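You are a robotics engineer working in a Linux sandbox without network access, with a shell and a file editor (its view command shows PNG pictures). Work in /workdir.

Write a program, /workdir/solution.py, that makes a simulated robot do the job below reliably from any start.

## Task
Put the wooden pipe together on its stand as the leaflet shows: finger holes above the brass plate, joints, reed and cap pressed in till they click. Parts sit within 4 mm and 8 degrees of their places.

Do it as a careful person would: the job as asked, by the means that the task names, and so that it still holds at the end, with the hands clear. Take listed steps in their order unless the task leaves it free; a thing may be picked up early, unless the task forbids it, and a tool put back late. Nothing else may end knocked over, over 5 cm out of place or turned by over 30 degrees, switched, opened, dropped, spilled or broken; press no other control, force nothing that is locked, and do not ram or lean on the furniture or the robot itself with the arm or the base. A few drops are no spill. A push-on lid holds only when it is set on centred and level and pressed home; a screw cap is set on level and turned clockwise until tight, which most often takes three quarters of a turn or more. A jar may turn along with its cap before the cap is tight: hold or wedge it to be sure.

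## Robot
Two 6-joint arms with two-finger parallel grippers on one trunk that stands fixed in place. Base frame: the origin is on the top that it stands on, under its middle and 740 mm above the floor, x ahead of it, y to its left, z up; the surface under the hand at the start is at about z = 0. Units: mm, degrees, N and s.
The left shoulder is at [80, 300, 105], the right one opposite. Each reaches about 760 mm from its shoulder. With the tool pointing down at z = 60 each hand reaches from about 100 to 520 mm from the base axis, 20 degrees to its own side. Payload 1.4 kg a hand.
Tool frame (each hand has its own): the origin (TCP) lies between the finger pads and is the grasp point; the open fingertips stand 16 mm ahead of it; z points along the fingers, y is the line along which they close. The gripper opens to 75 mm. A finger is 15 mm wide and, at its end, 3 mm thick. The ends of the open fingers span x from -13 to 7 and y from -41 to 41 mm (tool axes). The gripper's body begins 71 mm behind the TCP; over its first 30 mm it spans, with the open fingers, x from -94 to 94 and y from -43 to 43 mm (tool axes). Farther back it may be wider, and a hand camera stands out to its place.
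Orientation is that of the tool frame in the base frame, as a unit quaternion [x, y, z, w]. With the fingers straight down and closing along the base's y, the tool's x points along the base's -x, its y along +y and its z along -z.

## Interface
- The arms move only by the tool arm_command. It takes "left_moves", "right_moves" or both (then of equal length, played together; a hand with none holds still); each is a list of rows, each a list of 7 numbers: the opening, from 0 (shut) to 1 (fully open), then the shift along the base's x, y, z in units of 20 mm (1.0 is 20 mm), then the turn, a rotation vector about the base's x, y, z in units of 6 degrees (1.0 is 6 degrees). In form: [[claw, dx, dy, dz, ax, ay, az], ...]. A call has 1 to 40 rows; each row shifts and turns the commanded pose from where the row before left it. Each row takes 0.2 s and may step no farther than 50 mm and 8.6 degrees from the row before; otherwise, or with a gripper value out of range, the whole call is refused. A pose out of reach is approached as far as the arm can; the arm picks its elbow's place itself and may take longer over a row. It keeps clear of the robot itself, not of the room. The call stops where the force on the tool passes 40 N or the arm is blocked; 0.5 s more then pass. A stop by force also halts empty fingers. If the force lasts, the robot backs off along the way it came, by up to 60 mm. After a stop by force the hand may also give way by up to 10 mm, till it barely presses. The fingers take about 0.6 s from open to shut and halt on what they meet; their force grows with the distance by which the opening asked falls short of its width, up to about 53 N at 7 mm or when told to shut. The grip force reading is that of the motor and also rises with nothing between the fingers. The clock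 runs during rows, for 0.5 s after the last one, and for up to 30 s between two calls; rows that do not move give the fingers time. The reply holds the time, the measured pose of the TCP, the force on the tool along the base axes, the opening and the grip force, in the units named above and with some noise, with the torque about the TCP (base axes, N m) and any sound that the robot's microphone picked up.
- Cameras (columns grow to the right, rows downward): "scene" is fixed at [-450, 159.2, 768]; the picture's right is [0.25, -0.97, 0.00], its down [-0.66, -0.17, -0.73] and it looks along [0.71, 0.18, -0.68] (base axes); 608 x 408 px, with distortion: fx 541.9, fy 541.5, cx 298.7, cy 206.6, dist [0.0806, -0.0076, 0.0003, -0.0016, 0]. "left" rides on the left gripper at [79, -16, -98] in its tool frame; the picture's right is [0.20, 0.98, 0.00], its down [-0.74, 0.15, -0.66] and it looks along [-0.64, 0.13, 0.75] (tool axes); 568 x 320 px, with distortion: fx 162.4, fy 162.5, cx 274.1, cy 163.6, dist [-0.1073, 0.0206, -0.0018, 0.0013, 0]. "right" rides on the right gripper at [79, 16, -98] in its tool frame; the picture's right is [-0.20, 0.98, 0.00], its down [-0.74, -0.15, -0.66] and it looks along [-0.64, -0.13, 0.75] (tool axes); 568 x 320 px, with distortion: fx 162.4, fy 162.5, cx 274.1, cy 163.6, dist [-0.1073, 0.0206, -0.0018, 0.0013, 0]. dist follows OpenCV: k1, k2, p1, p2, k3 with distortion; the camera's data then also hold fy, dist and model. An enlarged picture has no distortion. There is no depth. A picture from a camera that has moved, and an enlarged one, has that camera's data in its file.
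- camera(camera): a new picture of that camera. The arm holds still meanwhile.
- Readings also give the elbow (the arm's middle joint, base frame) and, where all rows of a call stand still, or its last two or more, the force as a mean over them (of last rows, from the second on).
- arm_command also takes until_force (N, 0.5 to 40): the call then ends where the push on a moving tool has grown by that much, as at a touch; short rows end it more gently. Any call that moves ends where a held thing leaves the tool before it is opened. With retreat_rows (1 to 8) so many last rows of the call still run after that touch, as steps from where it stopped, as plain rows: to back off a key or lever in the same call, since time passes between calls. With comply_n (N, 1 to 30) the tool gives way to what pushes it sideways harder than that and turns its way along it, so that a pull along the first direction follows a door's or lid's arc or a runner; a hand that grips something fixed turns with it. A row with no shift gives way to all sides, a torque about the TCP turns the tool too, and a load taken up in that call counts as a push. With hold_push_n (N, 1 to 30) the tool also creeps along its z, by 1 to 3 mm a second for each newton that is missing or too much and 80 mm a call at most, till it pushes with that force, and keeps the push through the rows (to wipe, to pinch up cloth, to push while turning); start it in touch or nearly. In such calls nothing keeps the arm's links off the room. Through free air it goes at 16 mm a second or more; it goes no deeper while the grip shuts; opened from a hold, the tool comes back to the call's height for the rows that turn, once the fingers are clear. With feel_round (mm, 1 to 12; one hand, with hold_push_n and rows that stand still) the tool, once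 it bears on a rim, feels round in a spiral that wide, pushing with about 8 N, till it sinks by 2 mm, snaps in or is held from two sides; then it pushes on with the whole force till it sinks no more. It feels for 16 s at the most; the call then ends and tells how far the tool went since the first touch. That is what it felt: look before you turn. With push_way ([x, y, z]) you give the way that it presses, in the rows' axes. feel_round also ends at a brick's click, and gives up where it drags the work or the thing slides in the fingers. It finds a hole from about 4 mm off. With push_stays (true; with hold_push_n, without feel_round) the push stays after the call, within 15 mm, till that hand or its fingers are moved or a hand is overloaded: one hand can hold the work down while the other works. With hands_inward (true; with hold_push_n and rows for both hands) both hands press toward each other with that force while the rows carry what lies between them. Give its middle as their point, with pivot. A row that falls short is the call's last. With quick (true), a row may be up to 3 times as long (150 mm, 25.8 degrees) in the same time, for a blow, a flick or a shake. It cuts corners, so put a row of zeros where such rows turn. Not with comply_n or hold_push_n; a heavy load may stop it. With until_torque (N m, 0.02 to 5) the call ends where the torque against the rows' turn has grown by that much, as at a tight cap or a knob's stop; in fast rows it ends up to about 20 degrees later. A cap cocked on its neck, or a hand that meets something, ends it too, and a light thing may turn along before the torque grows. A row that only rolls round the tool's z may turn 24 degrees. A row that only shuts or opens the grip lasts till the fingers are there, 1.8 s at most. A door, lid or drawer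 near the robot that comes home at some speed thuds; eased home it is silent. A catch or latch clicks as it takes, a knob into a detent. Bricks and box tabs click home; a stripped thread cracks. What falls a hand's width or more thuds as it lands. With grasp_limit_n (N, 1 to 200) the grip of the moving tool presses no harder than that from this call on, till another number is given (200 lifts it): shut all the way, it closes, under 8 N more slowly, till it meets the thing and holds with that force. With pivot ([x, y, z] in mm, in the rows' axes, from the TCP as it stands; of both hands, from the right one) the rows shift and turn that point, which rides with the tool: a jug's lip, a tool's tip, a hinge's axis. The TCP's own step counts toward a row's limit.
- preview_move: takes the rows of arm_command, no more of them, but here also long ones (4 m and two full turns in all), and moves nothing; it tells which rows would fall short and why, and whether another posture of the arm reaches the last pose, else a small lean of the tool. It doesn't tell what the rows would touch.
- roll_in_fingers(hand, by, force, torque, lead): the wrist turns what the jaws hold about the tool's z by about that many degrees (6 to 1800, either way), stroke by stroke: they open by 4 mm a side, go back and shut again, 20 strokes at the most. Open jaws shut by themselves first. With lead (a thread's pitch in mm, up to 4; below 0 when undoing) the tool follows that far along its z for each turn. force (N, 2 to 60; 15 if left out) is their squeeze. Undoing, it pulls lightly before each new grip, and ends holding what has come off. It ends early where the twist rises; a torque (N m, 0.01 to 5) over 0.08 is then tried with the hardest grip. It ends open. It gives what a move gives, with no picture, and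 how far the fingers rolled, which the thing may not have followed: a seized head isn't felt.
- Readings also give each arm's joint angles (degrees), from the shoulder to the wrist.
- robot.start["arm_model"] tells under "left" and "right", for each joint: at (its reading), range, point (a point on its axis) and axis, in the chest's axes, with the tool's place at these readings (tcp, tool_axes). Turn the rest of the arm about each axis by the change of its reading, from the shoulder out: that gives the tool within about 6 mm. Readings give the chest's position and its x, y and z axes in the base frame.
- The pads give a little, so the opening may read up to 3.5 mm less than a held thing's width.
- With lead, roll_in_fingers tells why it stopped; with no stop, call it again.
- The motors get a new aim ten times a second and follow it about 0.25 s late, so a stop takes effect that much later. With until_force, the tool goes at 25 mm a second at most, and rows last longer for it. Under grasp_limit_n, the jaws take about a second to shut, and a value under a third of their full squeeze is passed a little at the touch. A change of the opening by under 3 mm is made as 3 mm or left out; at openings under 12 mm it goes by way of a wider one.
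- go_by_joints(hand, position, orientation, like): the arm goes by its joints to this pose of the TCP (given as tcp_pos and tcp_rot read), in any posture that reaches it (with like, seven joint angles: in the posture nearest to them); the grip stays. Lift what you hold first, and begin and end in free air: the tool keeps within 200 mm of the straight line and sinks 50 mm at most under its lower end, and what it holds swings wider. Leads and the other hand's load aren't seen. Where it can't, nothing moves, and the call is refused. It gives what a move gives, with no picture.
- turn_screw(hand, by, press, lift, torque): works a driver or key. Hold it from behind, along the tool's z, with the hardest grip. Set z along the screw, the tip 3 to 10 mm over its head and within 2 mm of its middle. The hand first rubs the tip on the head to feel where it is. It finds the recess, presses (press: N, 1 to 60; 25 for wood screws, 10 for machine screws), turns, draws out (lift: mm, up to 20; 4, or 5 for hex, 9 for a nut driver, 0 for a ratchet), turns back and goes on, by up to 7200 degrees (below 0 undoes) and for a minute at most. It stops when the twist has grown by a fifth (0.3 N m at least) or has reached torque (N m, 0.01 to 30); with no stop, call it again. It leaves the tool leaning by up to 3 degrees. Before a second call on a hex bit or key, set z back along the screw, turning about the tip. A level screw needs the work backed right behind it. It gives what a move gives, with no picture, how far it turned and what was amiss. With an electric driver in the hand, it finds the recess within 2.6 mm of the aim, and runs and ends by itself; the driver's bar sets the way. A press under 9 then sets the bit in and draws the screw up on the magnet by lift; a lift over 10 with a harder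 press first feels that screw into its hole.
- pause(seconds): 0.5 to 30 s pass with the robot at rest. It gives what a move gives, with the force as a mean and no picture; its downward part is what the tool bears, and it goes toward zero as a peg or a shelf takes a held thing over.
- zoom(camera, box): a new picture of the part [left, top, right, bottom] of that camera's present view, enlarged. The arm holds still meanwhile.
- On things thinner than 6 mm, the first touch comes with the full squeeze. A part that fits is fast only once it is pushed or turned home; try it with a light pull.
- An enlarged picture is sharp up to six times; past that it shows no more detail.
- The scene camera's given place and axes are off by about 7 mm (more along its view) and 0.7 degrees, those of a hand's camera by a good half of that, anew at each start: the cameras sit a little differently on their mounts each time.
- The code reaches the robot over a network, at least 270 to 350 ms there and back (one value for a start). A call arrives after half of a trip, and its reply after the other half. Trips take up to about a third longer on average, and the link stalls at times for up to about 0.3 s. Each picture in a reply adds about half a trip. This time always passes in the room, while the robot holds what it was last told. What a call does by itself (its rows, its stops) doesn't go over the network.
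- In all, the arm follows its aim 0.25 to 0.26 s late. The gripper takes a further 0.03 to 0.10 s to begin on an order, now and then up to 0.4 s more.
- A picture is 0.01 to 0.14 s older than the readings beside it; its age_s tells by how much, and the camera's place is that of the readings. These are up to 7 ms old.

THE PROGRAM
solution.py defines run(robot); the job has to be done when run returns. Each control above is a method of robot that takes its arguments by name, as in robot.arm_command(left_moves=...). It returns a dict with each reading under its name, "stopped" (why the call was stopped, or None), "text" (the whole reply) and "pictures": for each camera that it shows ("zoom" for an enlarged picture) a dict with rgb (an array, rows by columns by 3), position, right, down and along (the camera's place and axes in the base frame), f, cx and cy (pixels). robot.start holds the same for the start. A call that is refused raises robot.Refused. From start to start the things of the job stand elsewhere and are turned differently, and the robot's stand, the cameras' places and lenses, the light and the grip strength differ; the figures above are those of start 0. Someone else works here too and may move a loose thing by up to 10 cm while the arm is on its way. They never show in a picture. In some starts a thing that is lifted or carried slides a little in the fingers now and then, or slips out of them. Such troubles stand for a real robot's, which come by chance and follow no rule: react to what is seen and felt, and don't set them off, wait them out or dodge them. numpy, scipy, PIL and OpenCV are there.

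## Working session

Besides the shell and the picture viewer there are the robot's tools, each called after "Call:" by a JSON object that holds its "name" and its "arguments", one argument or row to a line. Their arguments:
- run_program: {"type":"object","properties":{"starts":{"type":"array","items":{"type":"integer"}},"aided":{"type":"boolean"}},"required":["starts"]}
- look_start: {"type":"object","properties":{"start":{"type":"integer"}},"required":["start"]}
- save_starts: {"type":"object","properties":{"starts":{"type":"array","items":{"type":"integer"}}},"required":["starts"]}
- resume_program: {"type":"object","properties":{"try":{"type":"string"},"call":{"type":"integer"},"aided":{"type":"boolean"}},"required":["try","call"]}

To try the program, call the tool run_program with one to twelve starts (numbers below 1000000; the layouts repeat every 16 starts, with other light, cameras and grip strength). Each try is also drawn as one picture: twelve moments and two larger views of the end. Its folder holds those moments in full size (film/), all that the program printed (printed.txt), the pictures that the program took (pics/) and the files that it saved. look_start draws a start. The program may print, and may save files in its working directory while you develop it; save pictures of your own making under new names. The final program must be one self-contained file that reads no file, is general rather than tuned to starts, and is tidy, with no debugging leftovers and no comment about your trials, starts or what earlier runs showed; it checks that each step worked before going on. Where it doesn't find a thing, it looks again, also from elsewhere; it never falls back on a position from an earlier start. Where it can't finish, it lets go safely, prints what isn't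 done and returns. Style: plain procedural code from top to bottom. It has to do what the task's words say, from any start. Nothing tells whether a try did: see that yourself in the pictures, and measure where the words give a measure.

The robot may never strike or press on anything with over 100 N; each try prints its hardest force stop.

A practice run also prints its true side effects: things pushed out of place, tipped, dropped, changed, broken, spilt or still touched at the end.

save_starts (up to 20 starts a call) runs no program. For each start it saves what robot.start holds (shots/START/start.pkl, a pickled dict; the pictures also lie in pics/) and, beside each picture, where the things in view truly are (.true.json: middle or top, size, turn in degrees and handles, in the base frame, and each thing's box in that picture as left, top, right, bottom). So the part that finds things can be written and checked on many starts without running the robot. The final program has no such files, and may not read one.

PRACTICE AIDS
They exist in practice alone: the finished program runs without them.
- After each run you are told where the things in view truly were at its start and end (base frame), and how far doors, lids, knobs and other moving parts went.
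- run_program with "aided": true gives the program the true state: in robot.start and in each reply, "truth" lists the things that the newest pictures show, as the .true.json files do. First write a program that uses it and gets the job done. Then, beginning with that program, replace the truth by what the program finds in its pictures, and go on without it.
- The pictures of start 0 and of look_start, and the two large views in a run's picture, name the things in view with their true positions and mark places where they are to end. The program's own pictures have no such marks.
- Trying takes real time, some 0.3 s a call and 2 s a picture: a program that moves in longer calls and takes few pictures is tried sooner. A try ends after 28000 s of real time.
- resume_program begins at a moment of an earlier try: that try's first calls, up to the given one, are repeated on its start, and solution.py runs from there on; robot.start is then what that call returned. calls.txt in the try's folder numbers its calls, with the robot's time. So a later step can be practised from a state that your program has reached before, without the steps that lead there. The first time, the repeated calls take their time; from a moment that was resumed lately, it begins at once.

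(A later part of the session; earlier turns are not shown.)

```bash
cd /workdir && cat src/g_find.py src/j_look.py src/k_close.py
```

```text
# ---------------------------------------------------------------- finding things

def shades(pic):
    """Brightness, redness and yellowness of each pixel, as logarithms and against the table's."""
    logs = np.log(cv2.GaussianBlur(pic.rgb.astype(np.float32), (0, 0), 1.0) + 12)
    values = logs @ np.array([[1 / 3, 1 / 3, 1 / 3], [1, -1, 0], [0, 1, -1]], np.float32).T
    few = values[::4, ::4].reshape(-1, 3)
    wood = few[(np.abs(few[:, 1] - 0.2) < 0.12) & (np.abs(few[:, 2] - 0.24) < 0.16)]
    return values - (np.median(wood, 0) if len(wood) > 200 else [np.median(few[:, 0]), 0.2, 0.24])


def colour_maps(pic):
    """For each colour, the chance that a pixel has it rather than the table's or another."""
    if pic.colours is None:
        values = shades(pic)
        odds = {name: (1 + np.square((values - np.float32(mean)) / np.float32(spread)).sum(2) / 10) ** -6.5
                / np.float32(np.prod(spread)) for name, (mean, spread) in COLOURS.items()}
        pic.colours = {name: odds[name] / (odds[name] + odds["table"] * (name != "table") + 4) for name in odds}
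        ink = cv2.morphologyEx(values[..., 0], cv2.MORPH_BLACKHAT, np.ones((9, 9))) > 0.5
        pic.colours["white"] *= np.minimum(1, 40 * cv2.GaussianBlur(np.float32(ink), (0, 0), 16))
    return pic.colours


def free_pixels(w, pic, name):
    """A mask without the robot and without the other things that are known."""
    to_camera = inverse(camera_of(w, pic.joints, pic.by_hand))
    mask = np.ones(pic.rgb.shape[:2], np.float32)
    for ball in placed(to_camera, robot_balls(w, pic.joints, pic.opening)):
        if ball[2] > ball[3] + 15:
            cv2.circle(mask, pixels(pic, ball[:3]).astype(int).tolist(), int(ball[3] * pic.focal / ball[2]), 0, -1)
    for other in w.things:
        corners = carry(to_camera @ place_of(w, other), SHAPES[other].corners)
        corners = corners[corners[:, 2] > 10]
        if other != name and not (other == "rack" and name in RACKED) and len(corners):
            cv2.fillConvexPoly(mask, cv2.convexHull(pixels(pic, corners).astype(np.int32)), 0)
    return mask


def colour_match(pic, name, seen, mask=1):
    """How well a pose has the thing's colours inside and the table's around it."""
    form, maps = SHAPES[name], colour_maps(pic)

    def mean(image, points):
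        return sample(image * mask, pixels(pic, carry(seen, points))).mean(-1)

    colour, points = form.paint[0]
    match = mean(maps[colour], points) * (0.4 + 0.6 * mean(maps["table"] * (1 - maps[colour]), form.halo)
                                          - 0.4 * mean(maps[colour], form.halo))
    for colour, points in form.paint[1:]:
        match = match * (0.6 + 0.4 * mean(maps[colour], points))
    return match


def proposals(w, pic, name, rest, centre, radius, mask):
    """The few poses within radius of centre at which the colours fit best."""
    form, to_camera = SHAPES[name], inverse(camera_of(w, pic.joints, pic.by_hand))
    colour, points = form.paint[0]
    anchor = carry(rest, points[len(points) // 2:])[0]
    step, far = np.clip(form.size / 12, 2.5, 15), radius + form.size
    places = patch(*(np.arange(c - far, c + far, step) for c in centre[:2]), anchor[2])
    places = places[sample(colour_maps(pic)[colour] * mask, pixels(pic, carry(to_camera, places))) > 0.5]
    round_about = rest[2, 2] > 0.9 and form.turned
    yaws = np.arange(0, 360, 60 if round_about else 6 if form.size > 200 else 15)
    poses = pose(np.eye(3), places)[:, None] @ turn(Z, yaws) @ shift(*-anchor) @ rest
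    poses = poses.reshape(-1, 4, 4)
    middles = carry(poses, [form.middle])[:, 0]
    keep = np.linalg.norm(middles[:, :2] - centre[:2], axis=1) < radius
    keep &= within(pic, pixels(pic, carry(to_camera, middles)), 8)
    poses, middles = poses[keep], middles[keep]
    match = np.concatenate([colour_match(pic, name, to_camera @ part, mask)
                            for part in np.array_split(poses, len(poses) // 20000 + 1)])
    best = []
    while len(match) and match.max() > 0.15 and len(best) < (16 if form.size > 200 else 4):
        k = match.argmax()
        best.append(poses[k])
        alike = round_about | ((poses[:, :3, :3] * poses[k, :3, :3]).sum((1, 2)) > 2.7)
        match[alike & (np.linalg.norm(middles - middles[k], axis=1) < min(form.size / 2, 40))] = 0
    return best


def seek(w, pic, name, centre, radius, rests):
    """The best fit of a thing that rests within radius of centre, with its merit; or None."""
    mask, camera, form = free_pixels(w, pic, name), camera_of(w, pic.joints, pic.by_hand), SHAPES[name]
    slack = [3 + form.size / 20] * 2 + [0.5, 0.5, 0.5, 10]

    def fitted(T):
        fit = fit_outline(w, pic, name, *expect(w, pic, new_spot(name, T, slack)), farthest=12)
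        if fit and fit.share > (0.6 if form.size > 60 or name in RACKED else 0.8):
            fit.colour = colour_match(pic, name, fit.seen, mask)
            fit.merit = fit.score + fit.grain + 0.7 * fit.colour
            middle = carry(camera @ fit.seen, [form.middle])[0]
            yaw = gap(camera @ fit.seen, T)[5]
            fit.pose = shift(*middle[:2], 0) @ turn(Z, yaw) @ shift(*-carry(T, [form.middle])[0, :2], 0) @ T
            return fit
        return None

    fits = [fitted(T) for rest in rests for T in proposals(w, pic, name, rest, centre, radius, mask)]
    for _ in range(2):
        fits = sorted(filter(None, fits), key=lambda fit: -fit.merit)
        fits += [fitted(fit.pose) for fit in fits[:2]]
    return max(filter(None, fits), key=lambda fit: fit.merit, default=None)
# ---------------------------------------------------------------- looking

ON_TABLE = (60, 60, 0.3, 0.4, 0.4, 30)
IN_HAND = (3, 0.4, 3, 1, 5, 1)
ON_PIPE = (3, 3, 3, 2, 2, 5)
WIDE_VIEW = np.array([[-1.1, -1.05, 1], [1.1, -1.05, 1], [-1.1, 0.1, 1], [1.1, 0.1, 1]])


def picture(w, points=None, camera=None):
    """An enlarged picture round some points, by default from the hand and of the table before it."""
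    camera = camera or w.hand
    lens = w.lenses[camera]
    size = np.array(lens["rgb"].shape[1::-1], float)
    if points is None and camera == "scene":
        box = [0, 0, *size]
    else:
        rays = WIDE_VIEW if points is None else carry(inverse(camera_of(w, w.joints, camera != "scene")), points)
        rays = np.clip(rays[:, :2] / np.maximum(rays[:, 2:], 1), -1.5, 1.5)
        square = (rays ** 2).sum(1, keepdims=True)
        uv = rays * (1 + square * (lens["dist"][0] + square * lens["dist"][1])) * lens["f"] + [lens["cx"], lens["cy"]]
        half = size / 2 * np.clip(((np.ptp(uv, axis=0) + 12 * (points is not None)) / size).max(), 1 / 6, 0.75)
        centre = np.clip((uv.min(0) + uv.max(0)) / 2, half, size - half)
        box = [*(centre - half), *(centre + half)]
    reply = w.robot.zoom(camera=camera, box=[round(float(v), 1) for v in box])
    return read_picture(w, reply["pictures"]["zoom"], camera != "scene")


def corners_of(w, name, border=0):
    corners = carry(place_of(w, name), SHAPES[name].corners)
    return corners + border * unit(corners - corners.mean(0))


def middle_of(w, name):
    return carry(place_of(w, name), [SHAPES[name].middle])[0]


def keep(w, name, fit):
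    fit.spot = w.things[name]
    spot_of(w, name).views += 1
    w.sightings.append(fit)


def refind(w, pic, name, expected, spread):
    """Fits a thing whose place in the picture is unsure, from where its colours fit best; or None."""
    guesses = moved(expected, w.random.multivariate_normal(np.zeros(6), 2 * spread, 2000))
    best = np.argsort(-colour_match(pic, name, guesses))[:6]
    fit = max((fit_outline(w, pic, name, guess, spread, farthest=12) for guess in guesses[best]), key=quality)
    return fit if quality(fit) > 1 and fit.share > 0.5 and colour_match(pic, name, fit.seen) > 0.3 else None


def observe(w, pic):
    """Refines the estimate with the known things that show, and gives their names."""
    seen = []
    for name in 2 * sorted(w.things, key=lambda name: (name == "leaflet", name != "stand", -SHAPES[name].size)):
        expected, spread = expect(w, pic, spot_of(w, name))
        points, _, share = shown_edges(w, pic, name, expected)
        if name in seen or share < 0.25 or SHAPES[name].size * pic.focal < 12 * np.linalg.norm(expected[:3, 3]):
            continue
        if swim(pic, expected, spread, carry(expected, points).mean(0)) < (35 if name == "leaflet" else 14):
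            fit = fit_outline(w, pic, name, expected, spread)
        else:
            fit = refind(w, pic, name, expected, spread) if name not in ("leaflet", "rack") else None
        if quality(fit) > 0.8:
            keep(w, name, fit)
            seen.append(name)
            adjust(w)
    return seen


def discover(w, pic, names):
    """Notes those of the named things that are found in a picture. What was handled may have fallen over."""
    for name in sorted(set(names) - set(w.things), key=lambda name: -SHAPES[name].size):
        rests = SHAPES[name].rests if name in w.handled else SHAPES[name].rests[:1]
        if name in RACKED and name not in w.handled:
            fit = "rack" in w.things and seek(w, pic, name, middle_of(w, "rack"), 70, rests)
        elif pic.by_hand:
            fit = seek(w, pic, name, w.base[:3, 3], 640, rests)
        else:
            fit = seek(w, pic, name, np.array([300, 0, 0]), 750, rests)
        if fit: dbg('seek', name, fit.merit, fit.score, fit.grain, fit.colour, fit.share, fit.pose)  #DEV
        if fit and fit.merit > (1.15 if name in RACKED else 1.3) and fit.colour > 0.2:
            note(w, name, fit.pose, ON_TABLE)
            keep(w, name, fit)
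            adjust(w)


def go_look(w, target, distance, merit):
    """Brings the hand's camera about that far from a point, to the best place by merit(joints, camera)."""
    count, draw = 4000, w.random.uniform
    azimuth = bearing(target - w.base[:3, 3]) + draw(-110, 110, count)
    tools = aim(azimuth, draw(0, 80, count)) @ turn(Z, draw(-70, 70, count))
    rays = unit(np.c_[draw(-0.7, 0.7, count), draw(-0.65, -0.3, count), np.ones(count)])
    tools[:, :3, 3] = target - carry(tools @ w.mount, (rays * distance * draw(0.9, 1.3, (count, 1)))[:, None])[:, 0]
    joints = joints_for(w, tools)
    joints = joints[(leeway(joints) > 5) & (wrist_radius(joints) > 85)]
    cameras = camera_of(w, joints)
    score = merit(joints, cameras[:, :3, 3]) - 0.002 * np.abs(joints - w.joints).sum(1)
    order, tries = np.argsort(-score), 0
    for part in np.array_split(order, len(order) // 100 + 1):
        for k in part[np.minimum(*clearance(w, joints[part], w.opening)) > w.margin + 3]:
            line = np.linspace(cameras[k, :3, 3], target, 12)[:-1]
            apart = np.linalg.norm(line - target, axis=1) > 70
            if (room_about(w, np.c_[line, np.full(11, 12)][apart]) > 0).all():
                if travel(w, joints[k]):
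                    return True
                tries += 1
                if tries > 4:
                    return False
    return False


def news(w, name):
    """Merit of a view: how unsure the thing's pose in it is."""
    spot = spot_of(w, name)

    def merit(joints, _):
        by_errors, by_pose = predict(w, joints, True, spot.pose, False)[1:]
        by_errors = by_errors - by_pose @ spot.coupling
        weight = np.diag([3, 3, 1, 2, 2, 2])
        return np.linalg.slogdet(np.eye(6) + weight @ by_errors @ w.spread @ flip(by_errors) @ weight)[1] / 2

    return merit


def from_side(target, azimuth, elevation):
    """Merit of a view: how near it is to a direction."""
    wish = (turn(Z, azimuth) @ turn(Y, -elevation))[:3, 0]
    return lambda _, eyes: 4 * unit(eyes - target) @ wish


def search(w, names, centre, width, views):
    """Looks over the table, most of all within width of centre, till the named things are found."""
    cells = patch(*(np.arange(c - 620, c + 621, 40) for c in w.base[:2, 3]), 0)
    distance = np.linalg.norm(cells[:, :2] - w.base[:2, 3], axis=1)
    clear = room_about(w, np.c_[cells, np.zeros(len(cells))], SHAPES) > 0
    cells = cells[(distance < 620) & (distance > 70) & clear]
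    need = 1 / (1 + (np.linalg.norm(cells[:, :2] - centre[:2], axis=1) / width) ** 4)
    nearby = np.linalg.norm(cells[:, None] - cells, axis=2) < 110
    for _ in range(views):
        missing = set(names) - set(w.things)
        if not missing:
            break
        k = np.argmax(nearby @ need)
        target = middle_of(w, "rack") if "rack" in w.things and missing <= set(RACKED) - w.handled else cells[k]
        need[nearby[k]] *= 0.7
        if go_look(w, target, 280, from_side(target, w.random.uniform(0, 360), 75)):
            pic = picture(w)
            observe(w, pic)
            discover(w, pic, missing)
            at = carry(inverse(camera_of(w, pic.joints)), cells)
            shown = within(pic, pixels(pic, at), 15) * sample(free_pixels(w, pic, None), pixels(pic, at))
            need *= 1 - 0.85 * shown * (np.linalg.norm(at, axis=1) < 430)
    return set(names) <= set(w.things)


def calibrate(w):
    """Looks at the stand from postures that tell most about the arm; false if it keeps showing elsewhere than expected."""
    pics = []
    for _ in range(12):
        if len(pics) < 8 and go_look(w, middle_of(w, "stand"), 260, news(w, "stand")):
            pic = picture(w)
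            if "stand" in observe(w, pic):
                pics.append(pic)
            discover(w, pic, SHAPES)
    choose_twin(w, "stand", pics)
    return len(pics) > 5
# ---------------------------------------------------------------- looking closely

def quality(fit):
    return fit.score + fit.grain if fit and fit.count > 20 else 0


def loose_fit(w, pic, name, T):
    spot = spot_of(w, name)
    slack = np.minimum(spot.slack, [5, 5, 5, 10, 10, 10])
    return fit_outline(w, pic, name, *expect(w, pic, new_spot(name, T, slack, spot.held)))


def recheck(w, pic, name):
    """Finds a thing again that may have shifted a little; false if it does not show there."""
    spot = spot_of(w, name)
    expected, spread = expect(w, pic, spot)
    near, far = fit_outline(w, pic, name, expected, spread), loose_fit(w, pic, name, spot.pose)
    fit = far if quality(far) > quality(near) + 0.1 else near
    if quality(fit) < 0.8:
        dbg('recheck', name, 'hand' if pic.by_hand else 'scene', 'FAIL', quality(near), quality(far), fit and fit.count)  #DEV
        return False
    miss = fit.offset - gap(expected, fit.about)
    surprise = miss @ np.linalg.solve(spread + np.linalg.inv(fit.information), miss)
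    before = place_of(w, name)  #DEV
    if surprise > 20:
        note(w, name, spot.pose, spot.slack, spot.held)
    keep(w, name, fit)
    adjust(w)
    dbg('recheck', name, 'hand' if pic.by_hand else 'scene', quality(near), quality(far), fit.count, 'surprise', surprise, gap(place_of(w, name), before))  #DEV
    return True


def check(w, names, points=None):
    """Looks at things with the hand's camera and, if it can, the scene's; true if each shows in one."""
    seen = set()
    for name in names[:1] if points is not None else names:
        region = corners_of(w, name, 8) if points is None else points
        for camera in (w.hand, "scene"):
            eye = camera_of(w, w.joints, camera != "scene")
            lens = w.lenses[camera]
            at = carry(inverse(eye), region)
            inside = (np.abs(at[:, :2]) < at[:, 2:] * [lens["cx"], lens["cy"]] / lens["f"]).all(1)
            if camera != "scene" or np.mean(inside & in_sight(w, name, region, eye[:3, 3], w.joints, w.opening)) > 0.2:
                pic = picture(w, region, camera)
                seen |= {other for other in ([name] if points is None else names) if recheck(w, pic, other)}
    return seen >= set(names)


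def choose_twin(w, name, pics):
    """Settles which way round a nearly symmetric thing is."""
    if name not in TWINS or not pics:
        return
    spot = spot_of(w, name)
    fits = [[loose_fit(w, pic, name, spot.pose @ twin) for pic in pics] for twin in TWINS[name]]
    merits = [sum(quality(fit) + colour_match(pic, name, fit.seen) for fit, pic in zip(row, pics) if fit)
              for row in fits]
    best = int(np.argmax(merits))
    dbg('twins', name, ' '.join('%.2f' % m for m in merits))  #DEV
    if best:
        note(w, name, spot.pose @ TWINS[name][best], spot.slack, spot.held)
        for fit in fits[best]:
            if quality(fit) > 0.8:
                keep(w, name, fit)
        adjust(w)


def spin_estimate(w, name, angle):
    spot, spin = spot_of(w, name), turn(Z, angle)
    spot.pose, spot.guess = spot.pose @ spin, spot.guess @ spin
    for fit in w.sightings:
        if fit.spot == w.things[name]:
            fit.about = fit.about @ spin


def find_holes(w, pic, name):
    """Turns the estimate of a joint to where its finger holes show; false if they don't."""
    fit = fit_outline(w, pic, name, *expect(w, pic, spot_of(w, name)))
    if quality(fit) < 0.8:
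        return False
    camera, angles = camera_of(w, pic.joints, pic.by_hand), np.arange(0, 360, 1.0)
    spots = turn(Z, angles[:, None]) @ shift(0, -np.array(HOLES[name])[:, 0], np.array(HOLES[name])[:, 1])
    disc = ring(2.2, 0, 8)[:, [0, 2, 1]]
    points = carry(spots, np.r_[disc, disc / 2, disc / 2 + 7 * UP, disc / 2 - 7 * UP])
    uv = pixels(pic, carry(fit.seen, points.reshape(-1, 3))).reshape(points.shape[:-1] + (2,))
    light = 2 * np.log(sample(pic.tones, uv)[..., 0] + 1)
    contrast = np.minimum(light[..., 16:24].mean(-1), light[..., 24:].mean(-1)) - light[..., :16].mean(-1)
    centres = spots[..., :3, 3]
    facing = (unit(inverse(fit.seen)[:3, 3] - centres) * -spots[..., :3, 1]).sum(-1)
    shown = in_sight(w, name, carry(camera @ fit.seen, centres.reshape(-1, 3)), camera[:3, 3],
                     pic.joints, pic.opening).reshape(facing.shape)
    shown &= (facing > 0.2) & within(pic, uv).all(-1)
    dark = (contrast * shown).sum(1) / np.maximum(shown.sum(1), 2)
    k = dark.argmax()
    dbg('holes', name, k, dark[k], facing[k].mean(), shown[k].sum())  #DEV
    if dark[k] < 0.6 or facing[k].mean() < 0.35:
        if dark[k] < 0.3 and (shown[0] * facing[0]).mean() > 0.55:
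            w.faced.discard(name)
        return False
    around = np.arange(-20, 21)
    angle = k + np.average(around, weights=np.maximum(dark[(k + around) % 360] - 0.6 * dark[k], 0))
    spin_estimate(w, name, angle)
    w.faced.add(name)
    dbg('holes at', wrap(angle), 'yaw', bearing(place_of(w, name)[:3, 0]), 'stand', bearing(place_of(w, "stand")[:3, 0]))  #DEV
    return True


def inspect(w, name, elevation=55):
    """Looks at a thing from two sides; false if it is not where it was."""
    pics, there, azimuth = [], False, bearing(w.base[:3, 3] - middle_of(w, name))
    for side in (-50, 50, 0):
        target = middle_of(w, name)
        if len(pics) < 2 and go_look(w, target, 130 + SHAPES[name].size, from_side(target, azimuth + side, elevation)):
            pic = picture(w, corners_of(w, name, 12))
            there = recheck(w, pic, name)
            if there:
                pics.append(pic)
                if name in HOLES and name not in w.faced:
                    find_holes(w, pic, name)
    choose_twin(w, name, pics)
    if name == "reed" and len(pics) == 2:
        w.faced.add(name)
    return there


def forget(w, name):
    """A thing is not where it should be. Till it is found the arm keeps off that place, or the table under the hand."""
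    w.lost[name] = shift(0, 0, -middle_of(w, name)[2] * spot_of(w, name).held) @ place_of(w, name)
    w.faced.discard(name)
    del w.things[name]
```

```bash
cd /workdir && cat harness.py tmp/sol_full.py t_base.py t_plan.py t_why.py ed.py; ls
```

```text
"development harness: traces pipe.py, logs replies, keeps snapshots and checkpoints"
import sys,pickle,time,copy,traceback,os
import numpy as np, cv2
import pipe as P
from dev import Log
from types import SimpleNamespace
np.set_printoptions(suppress=True,linewidth=250,precision=1,floatmode='fixed')
cv2.setNumThreads(1)
NAMES={'pipe stand':'stand','joint rack':'rack','pipe bell':'bell','wide ferrule':'wide ferrule','narrow ferrule':'narrow ferrule','thick pipe joint':'thick joint','slim pipe joint':'slim joint','cane reed':'reed','reed cap':'cap','leaflet':'leaflet'}
def tpose(t): return P.shift(*t['centre'])@P.turn(2,t['yaw'])@P.turn(1,t['tilt'])@P.shift(0,0,-t['size'][2]/2)
def brief(v):
    if isinstance(v,SimpleNamespace): return '' if hasattr(v,'robot') else '<pic>' if hasattr(v,'rgb') else '<ns>'
    if isinstance(v,np.ndarray): return 'T'+str(v[:3,3]) if v.shape==(4,4) else str(v) if v.size<9 else 'arr%s'%(v.shape,)
    if isinstance(v,(float,np.floating)): return '%.2f'%v
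    if isinstance(v,dict): return '{..}'
    if isinstance(v,(list,tuple)): return '['+','.join(brief(a) for a in v[:10])+']'
    if callable(v): return 'fn'
    return str(v)
class H:
    def __init__(s,robot,traced,quiet=(),checkpoints=(),base=0):
        s.R=Log(robot); s.f=open('trace.txt','w'); s.depth=0; s.snaps={}; s.w=None; s.base=base; s.t0=time.process_time(); P.dbg=s.dbg; s.known={}
        for n in traced: s.trace(n,n in quiet,n in checkpoints)
        for n in('observe','discover'): s.snap(n)
        pic=P.picture
        def picture(w,*a,**k):
            p=pic(w,*a,**k); p.index=len(s.R.items)-1; s.shot(w,p); return p
        P.picture=picture
    def now(s): return next((r['t'] for n,k,r,t in s.R.items[::-1] if 't' in r),0)
    def dbg(s,*a): print('%4d %6.1f '%(s.base+len(s.R.items)-1,s.now())+'  '*s.depth+' '.join(brief(v) for v in a),file=s.f,flush=True)
    def trace(s,name,quiet,check):
        f=getattr(P,name)
        def g(*a,**k):
            if a and isinstance(a[0],SimpleNamespace) and hasattr(a[0],'robot'): s.w=a[0]
            if check: s.check(s.w,name)
            args=','.join(x for x in [brief(v) for v in a]+['%s=%s'%(n,brief(v)) for n,v in k.items()] if x)
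            if not quiet: s.dbg(name+'('+args+')')
            s.depth+=1
            try: r=f(*a,**k)
            finally: s.depth-=1
            if quiet: s.dbg(name+'('+args+')','->',r)
            elif r is not None: s.dbg(' ->',r)
            return r
        setattr(P,name,g)
    def shot(s,w,p):
        s.snaps[p.index]=SimpleNamespace(**{k:v for k,v in vars(w).items() if k not in('robot','sightings','spots','things','random','lenses')},things={n:i for i,n in enumerate(w.things)},spots=[copy.copy(P.spot_of(w,n)) for n in w.things],sightings=[])
    def snap(s,name):
        f=getattr(P,name)
        def g(w,pic,*a,**k):
            r=f(w,pic,*a,**k); s.shot(w,pic); return r
        setattr(P,name,g)
    def check(s,w,tag=''):
        n=s.base+len(s.R.items)-1; r=w.robot; w.robot=None; pickle.dump(w,open('w_%d.pkl'%n,'wb')); w.robot=r; s.dbg('CHECKPOINT',n,tag)
    def truth(s):
        for n,k,r,t in s.R.items:
            for x in r.get('truth') or []: s.known[NAMES[x['name']]]=tpose(x)
        return s.known
    def compare(s,w):
        tr=s.truth(); names=[n for n in w.things if n in tr and n not in('leaflet',)]
        if len(names)<2: return
        a=np.array([P.carry(P.place_of(w,n),[P.SHAPES[n].middle])[0] for n in names]); b=np.array([P.carry(tr[n],[P.SHAPES[n].middle])[0] for n in names])
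        ok=np.linalg.norm(a-b,axis=1)<50
        if ok.sum()<2: ok[:]=True
        u,v=a[ok]-a[ok].mean(0),b[ok]-b[ok].mean(0); ang=np.degrees(np.arctan2((u[:,0]*v[:,1]-u[:,1]*v[:,0]).sum(),(u[:,:2]*v[:,:2]).sum()))
        A=P.shift(*b[ok].mean(0)[:2],0)@P.turn(2,ang)@P.shift(*-a[ok].mean(0)[:2],0); out=[]
        for n in P.SHAPES:
            if n not in w.things: out.append(n[:5]+' MISSING'); continue
            if n not in tr: continue
            T=A@P.place_of(w,n); m=[P.SHAPES[n].middle]; d=P.carry(T,m)[0]-P.carry(tr[n],m)[0]
            out.append('%s %.1f/%.1f t%.0f'%(n[:5],np.linalg.norm(d[:2]),d[2],np.degrees(np.arccos(np.clip(T[:3,2]@tr[n][:3,2],-1,1))))+(' y%.0f'%P.gap(T,tr[n])[5] if n in('stand','rack','leaflet','reed') else ''))
        s.dbg('VS TRUTH','|'.join(out)); return '|'.join(out)
    def close(s):
        s.dbg('END cpu %.0f'%(time.process_time()-s.t0)); s.R.save(); pickle.dump(s.snaps,open('snaps.pkl','wb'))
def resume(path,call,h):
    w=pickle.load(open('/workdir/runs/%s/w_%d.pkl'%(path,call),'rb')); w.robot=h.R; h.w=w; h.base=call; return w
import sys; sys.path.insert(0,'/workdir')
from harness import *
TR='survey search calibrate make_room fit_part fetch locate inspect bring take line_up insert set_down leave_on_pipe measure_facing stroke face take_in_place press_home straighten turn_aside step_back let_go forget'.split(); Q='go_look travel observe'.split()
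def run(robot):
    h=H(robot,TR+Q,quiet=Q,checkpoints=['fit_part','face','take_in_place','make_room','straighten'])
    try: h.check(P.run(h.R))
    except Exception: h.dbg(traceback.format_exc()); print(traceback.format_exc()[-400:])
    h.close()
import re,glob,sys
def build(out='pipe.py',final=False):
    s=''.join(open(f).read().rstrip('\n')+'\n\n\n' for f in sorted(glob.glob('/workdir/src/*.py')))
    if final: s=''.join(l for l in s.splitlines(True) if not l.rstrip().endswith('#DEV'))
    else: s+='def dbg(*a): pass\n'
    open('/workdir/'+out,'w').write(s.rstrip('\n')+'\n')
if __name__=='__main__':
    build()
    if 'final' in sys.argv: build('solution.py',True)
"plans for all layouts from true places"
from t_reed import *
from harness import brief
import pipe,time
from multiprocessing import Pool
def work(s):
    out=[]; pipe.dbg=lambda *a: out.append(' '.join(brief(v) for v in a[1 if a[0]=='plan' else 0:-3 if a[0]=='plan' else None]))
    w,tr=world_of(s); yaw=yaw_of(tr['stand'])
    for n,r in STEPS.items():
        if n=='reed':
            a=wrap(bearing(tr['stand'][:3,3]-w.base[:3,3])-yaw,180); out.append('a%.0f'%a)
            if abs(a)>45: spin_estimate(w,'thick joint',a-25*np.sign(a))
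        p=plan_carry(w,n)
        if p and p.relay is not None: note(w,n,p.relay,ON_TABLE); plan_carry(w,n)
        note(w,n,place_for(w,n,r.seat,yaw),ON_PIPE)
    return s,out
if __name__=='__main__':
    t=time.time()
    with Pool(2) as pool: R=pool.map(work,range(16))
    for s,o in R:
        print(s,' '.join('%s:%s/t%s/r%s'%(l[:4],l.split(' pick')[0].split()[-1],l.split('tilt ')[1].split('.')[0],l.split('roll ')[1].split()[0]) if 'pick' in l else l[:11] for l in o))
    print(time.time()-t)
from t_util import *
def why(w,name,T,grips,rise=40):
    trial=SimpleNamespace(**{**vars(w),'things':dict(w.things),'spots':list(w.spots)}); note(trial,name,T,ON_PIPE)
    for g in grips.reshape(-1,4,4):
        t=T@g; q=joints_for(w,np.array([t,t@shift(0,0,-BACK),shift(0,0,rise)@t]))
        if leeway(q).min()<-5: continue
        tips,rest=clearance(trial,q,HOLDS[name].width+SPARE); ch=true_frames(w,q); rd=frames(q,w.base)
        balls=np.concatenate([placed(ch[:,-1],finger_balls(40)),body_balls(w,ch)],1); hand=len(UPPER_ARM)+len(FOREARM)
        print('tilt %.0f'%np.degrees(np.arccos(-t[2,2])),'q',q[0],'lee',leeway(q),'tips',tips,'rest',rest,'own',room_from_arm(ch,balls[:,:-hand]).min(1),'read',room_from_arm(rd,placed(rd[:,-1],np.r_[finger_balls(40),GRIPPER])).min(1),'wr',wrist_radius(q),'about',room_about(trial,balls[:,50:]).min(1))
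if __name__=='__main__':
    w=pickle.load(open('runs/015_start12/w_775.pkl','rb')); T=place_of(w,'cap'); why(w,'cap',T,grasps('cap',spins_for(T)))
def sub(p,a,b):
    import glob
    p=glob.glob('/workdir/src/'+p+'*.py')[0]; s=open(p).read(); assert s.count(a)==1,(p,s.count(a),a); open(p,'w').write(s.replace(a,b))
def func(p,name,new):
    "replace a top-level function"
    import glob,re
    p=glob.glob('/workdir/src/'+p+'*.py')[0]; s=open(p).read().rstrip('\n')+'\n'; m=re.search(r'^def '+name+r'\(.*?(?=^\S|\Z)',s,re.S|re.M); assert m,name
    s=s[:m.start()]+(new.strip('\n')+'\n\n\n' if new.strip() else '')+s[m.end():]; open(p,'w').write(s.rstrip('\n')+'\n')
__pycache__
calib0.py
calib1.py
calib2.py
calib3.py
calib4.py
calib5.py
calib6.py
dev.py
ed.py
harness.py
kin.py
mont.py
pics
pipe.py
runs
shape.py
shape2.py
shape3.py
shots
show.py
solution.py
src
start0
stiff1.py
t_area.py
t_base.py
t_boot.py
t_cal.py
t_col.py
t_crop.py
t_d.py
t_det.py
t_e.py
t_end.py
t_first.py
t_flex.py
t_h.py
t_holes.py
t_holes2.py
t_hv.py
t_j.py
t_k.py
t_lay.py
t_lean.py
t_leash.py
t_log.py
t_map.py
t_moved.py
t_p.py
t_plan.py
t_r.py
t_reed.py
t_reedshape.py
t_sc.py
t_self.py
t_self2.py
t_snap.py
t_t.py
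t_tone.py
t_util.py
t_v1.py
t_v2.py
t_v3.py
t_why.py
t_x.py
t_x2.py
tmp
vis.py
```

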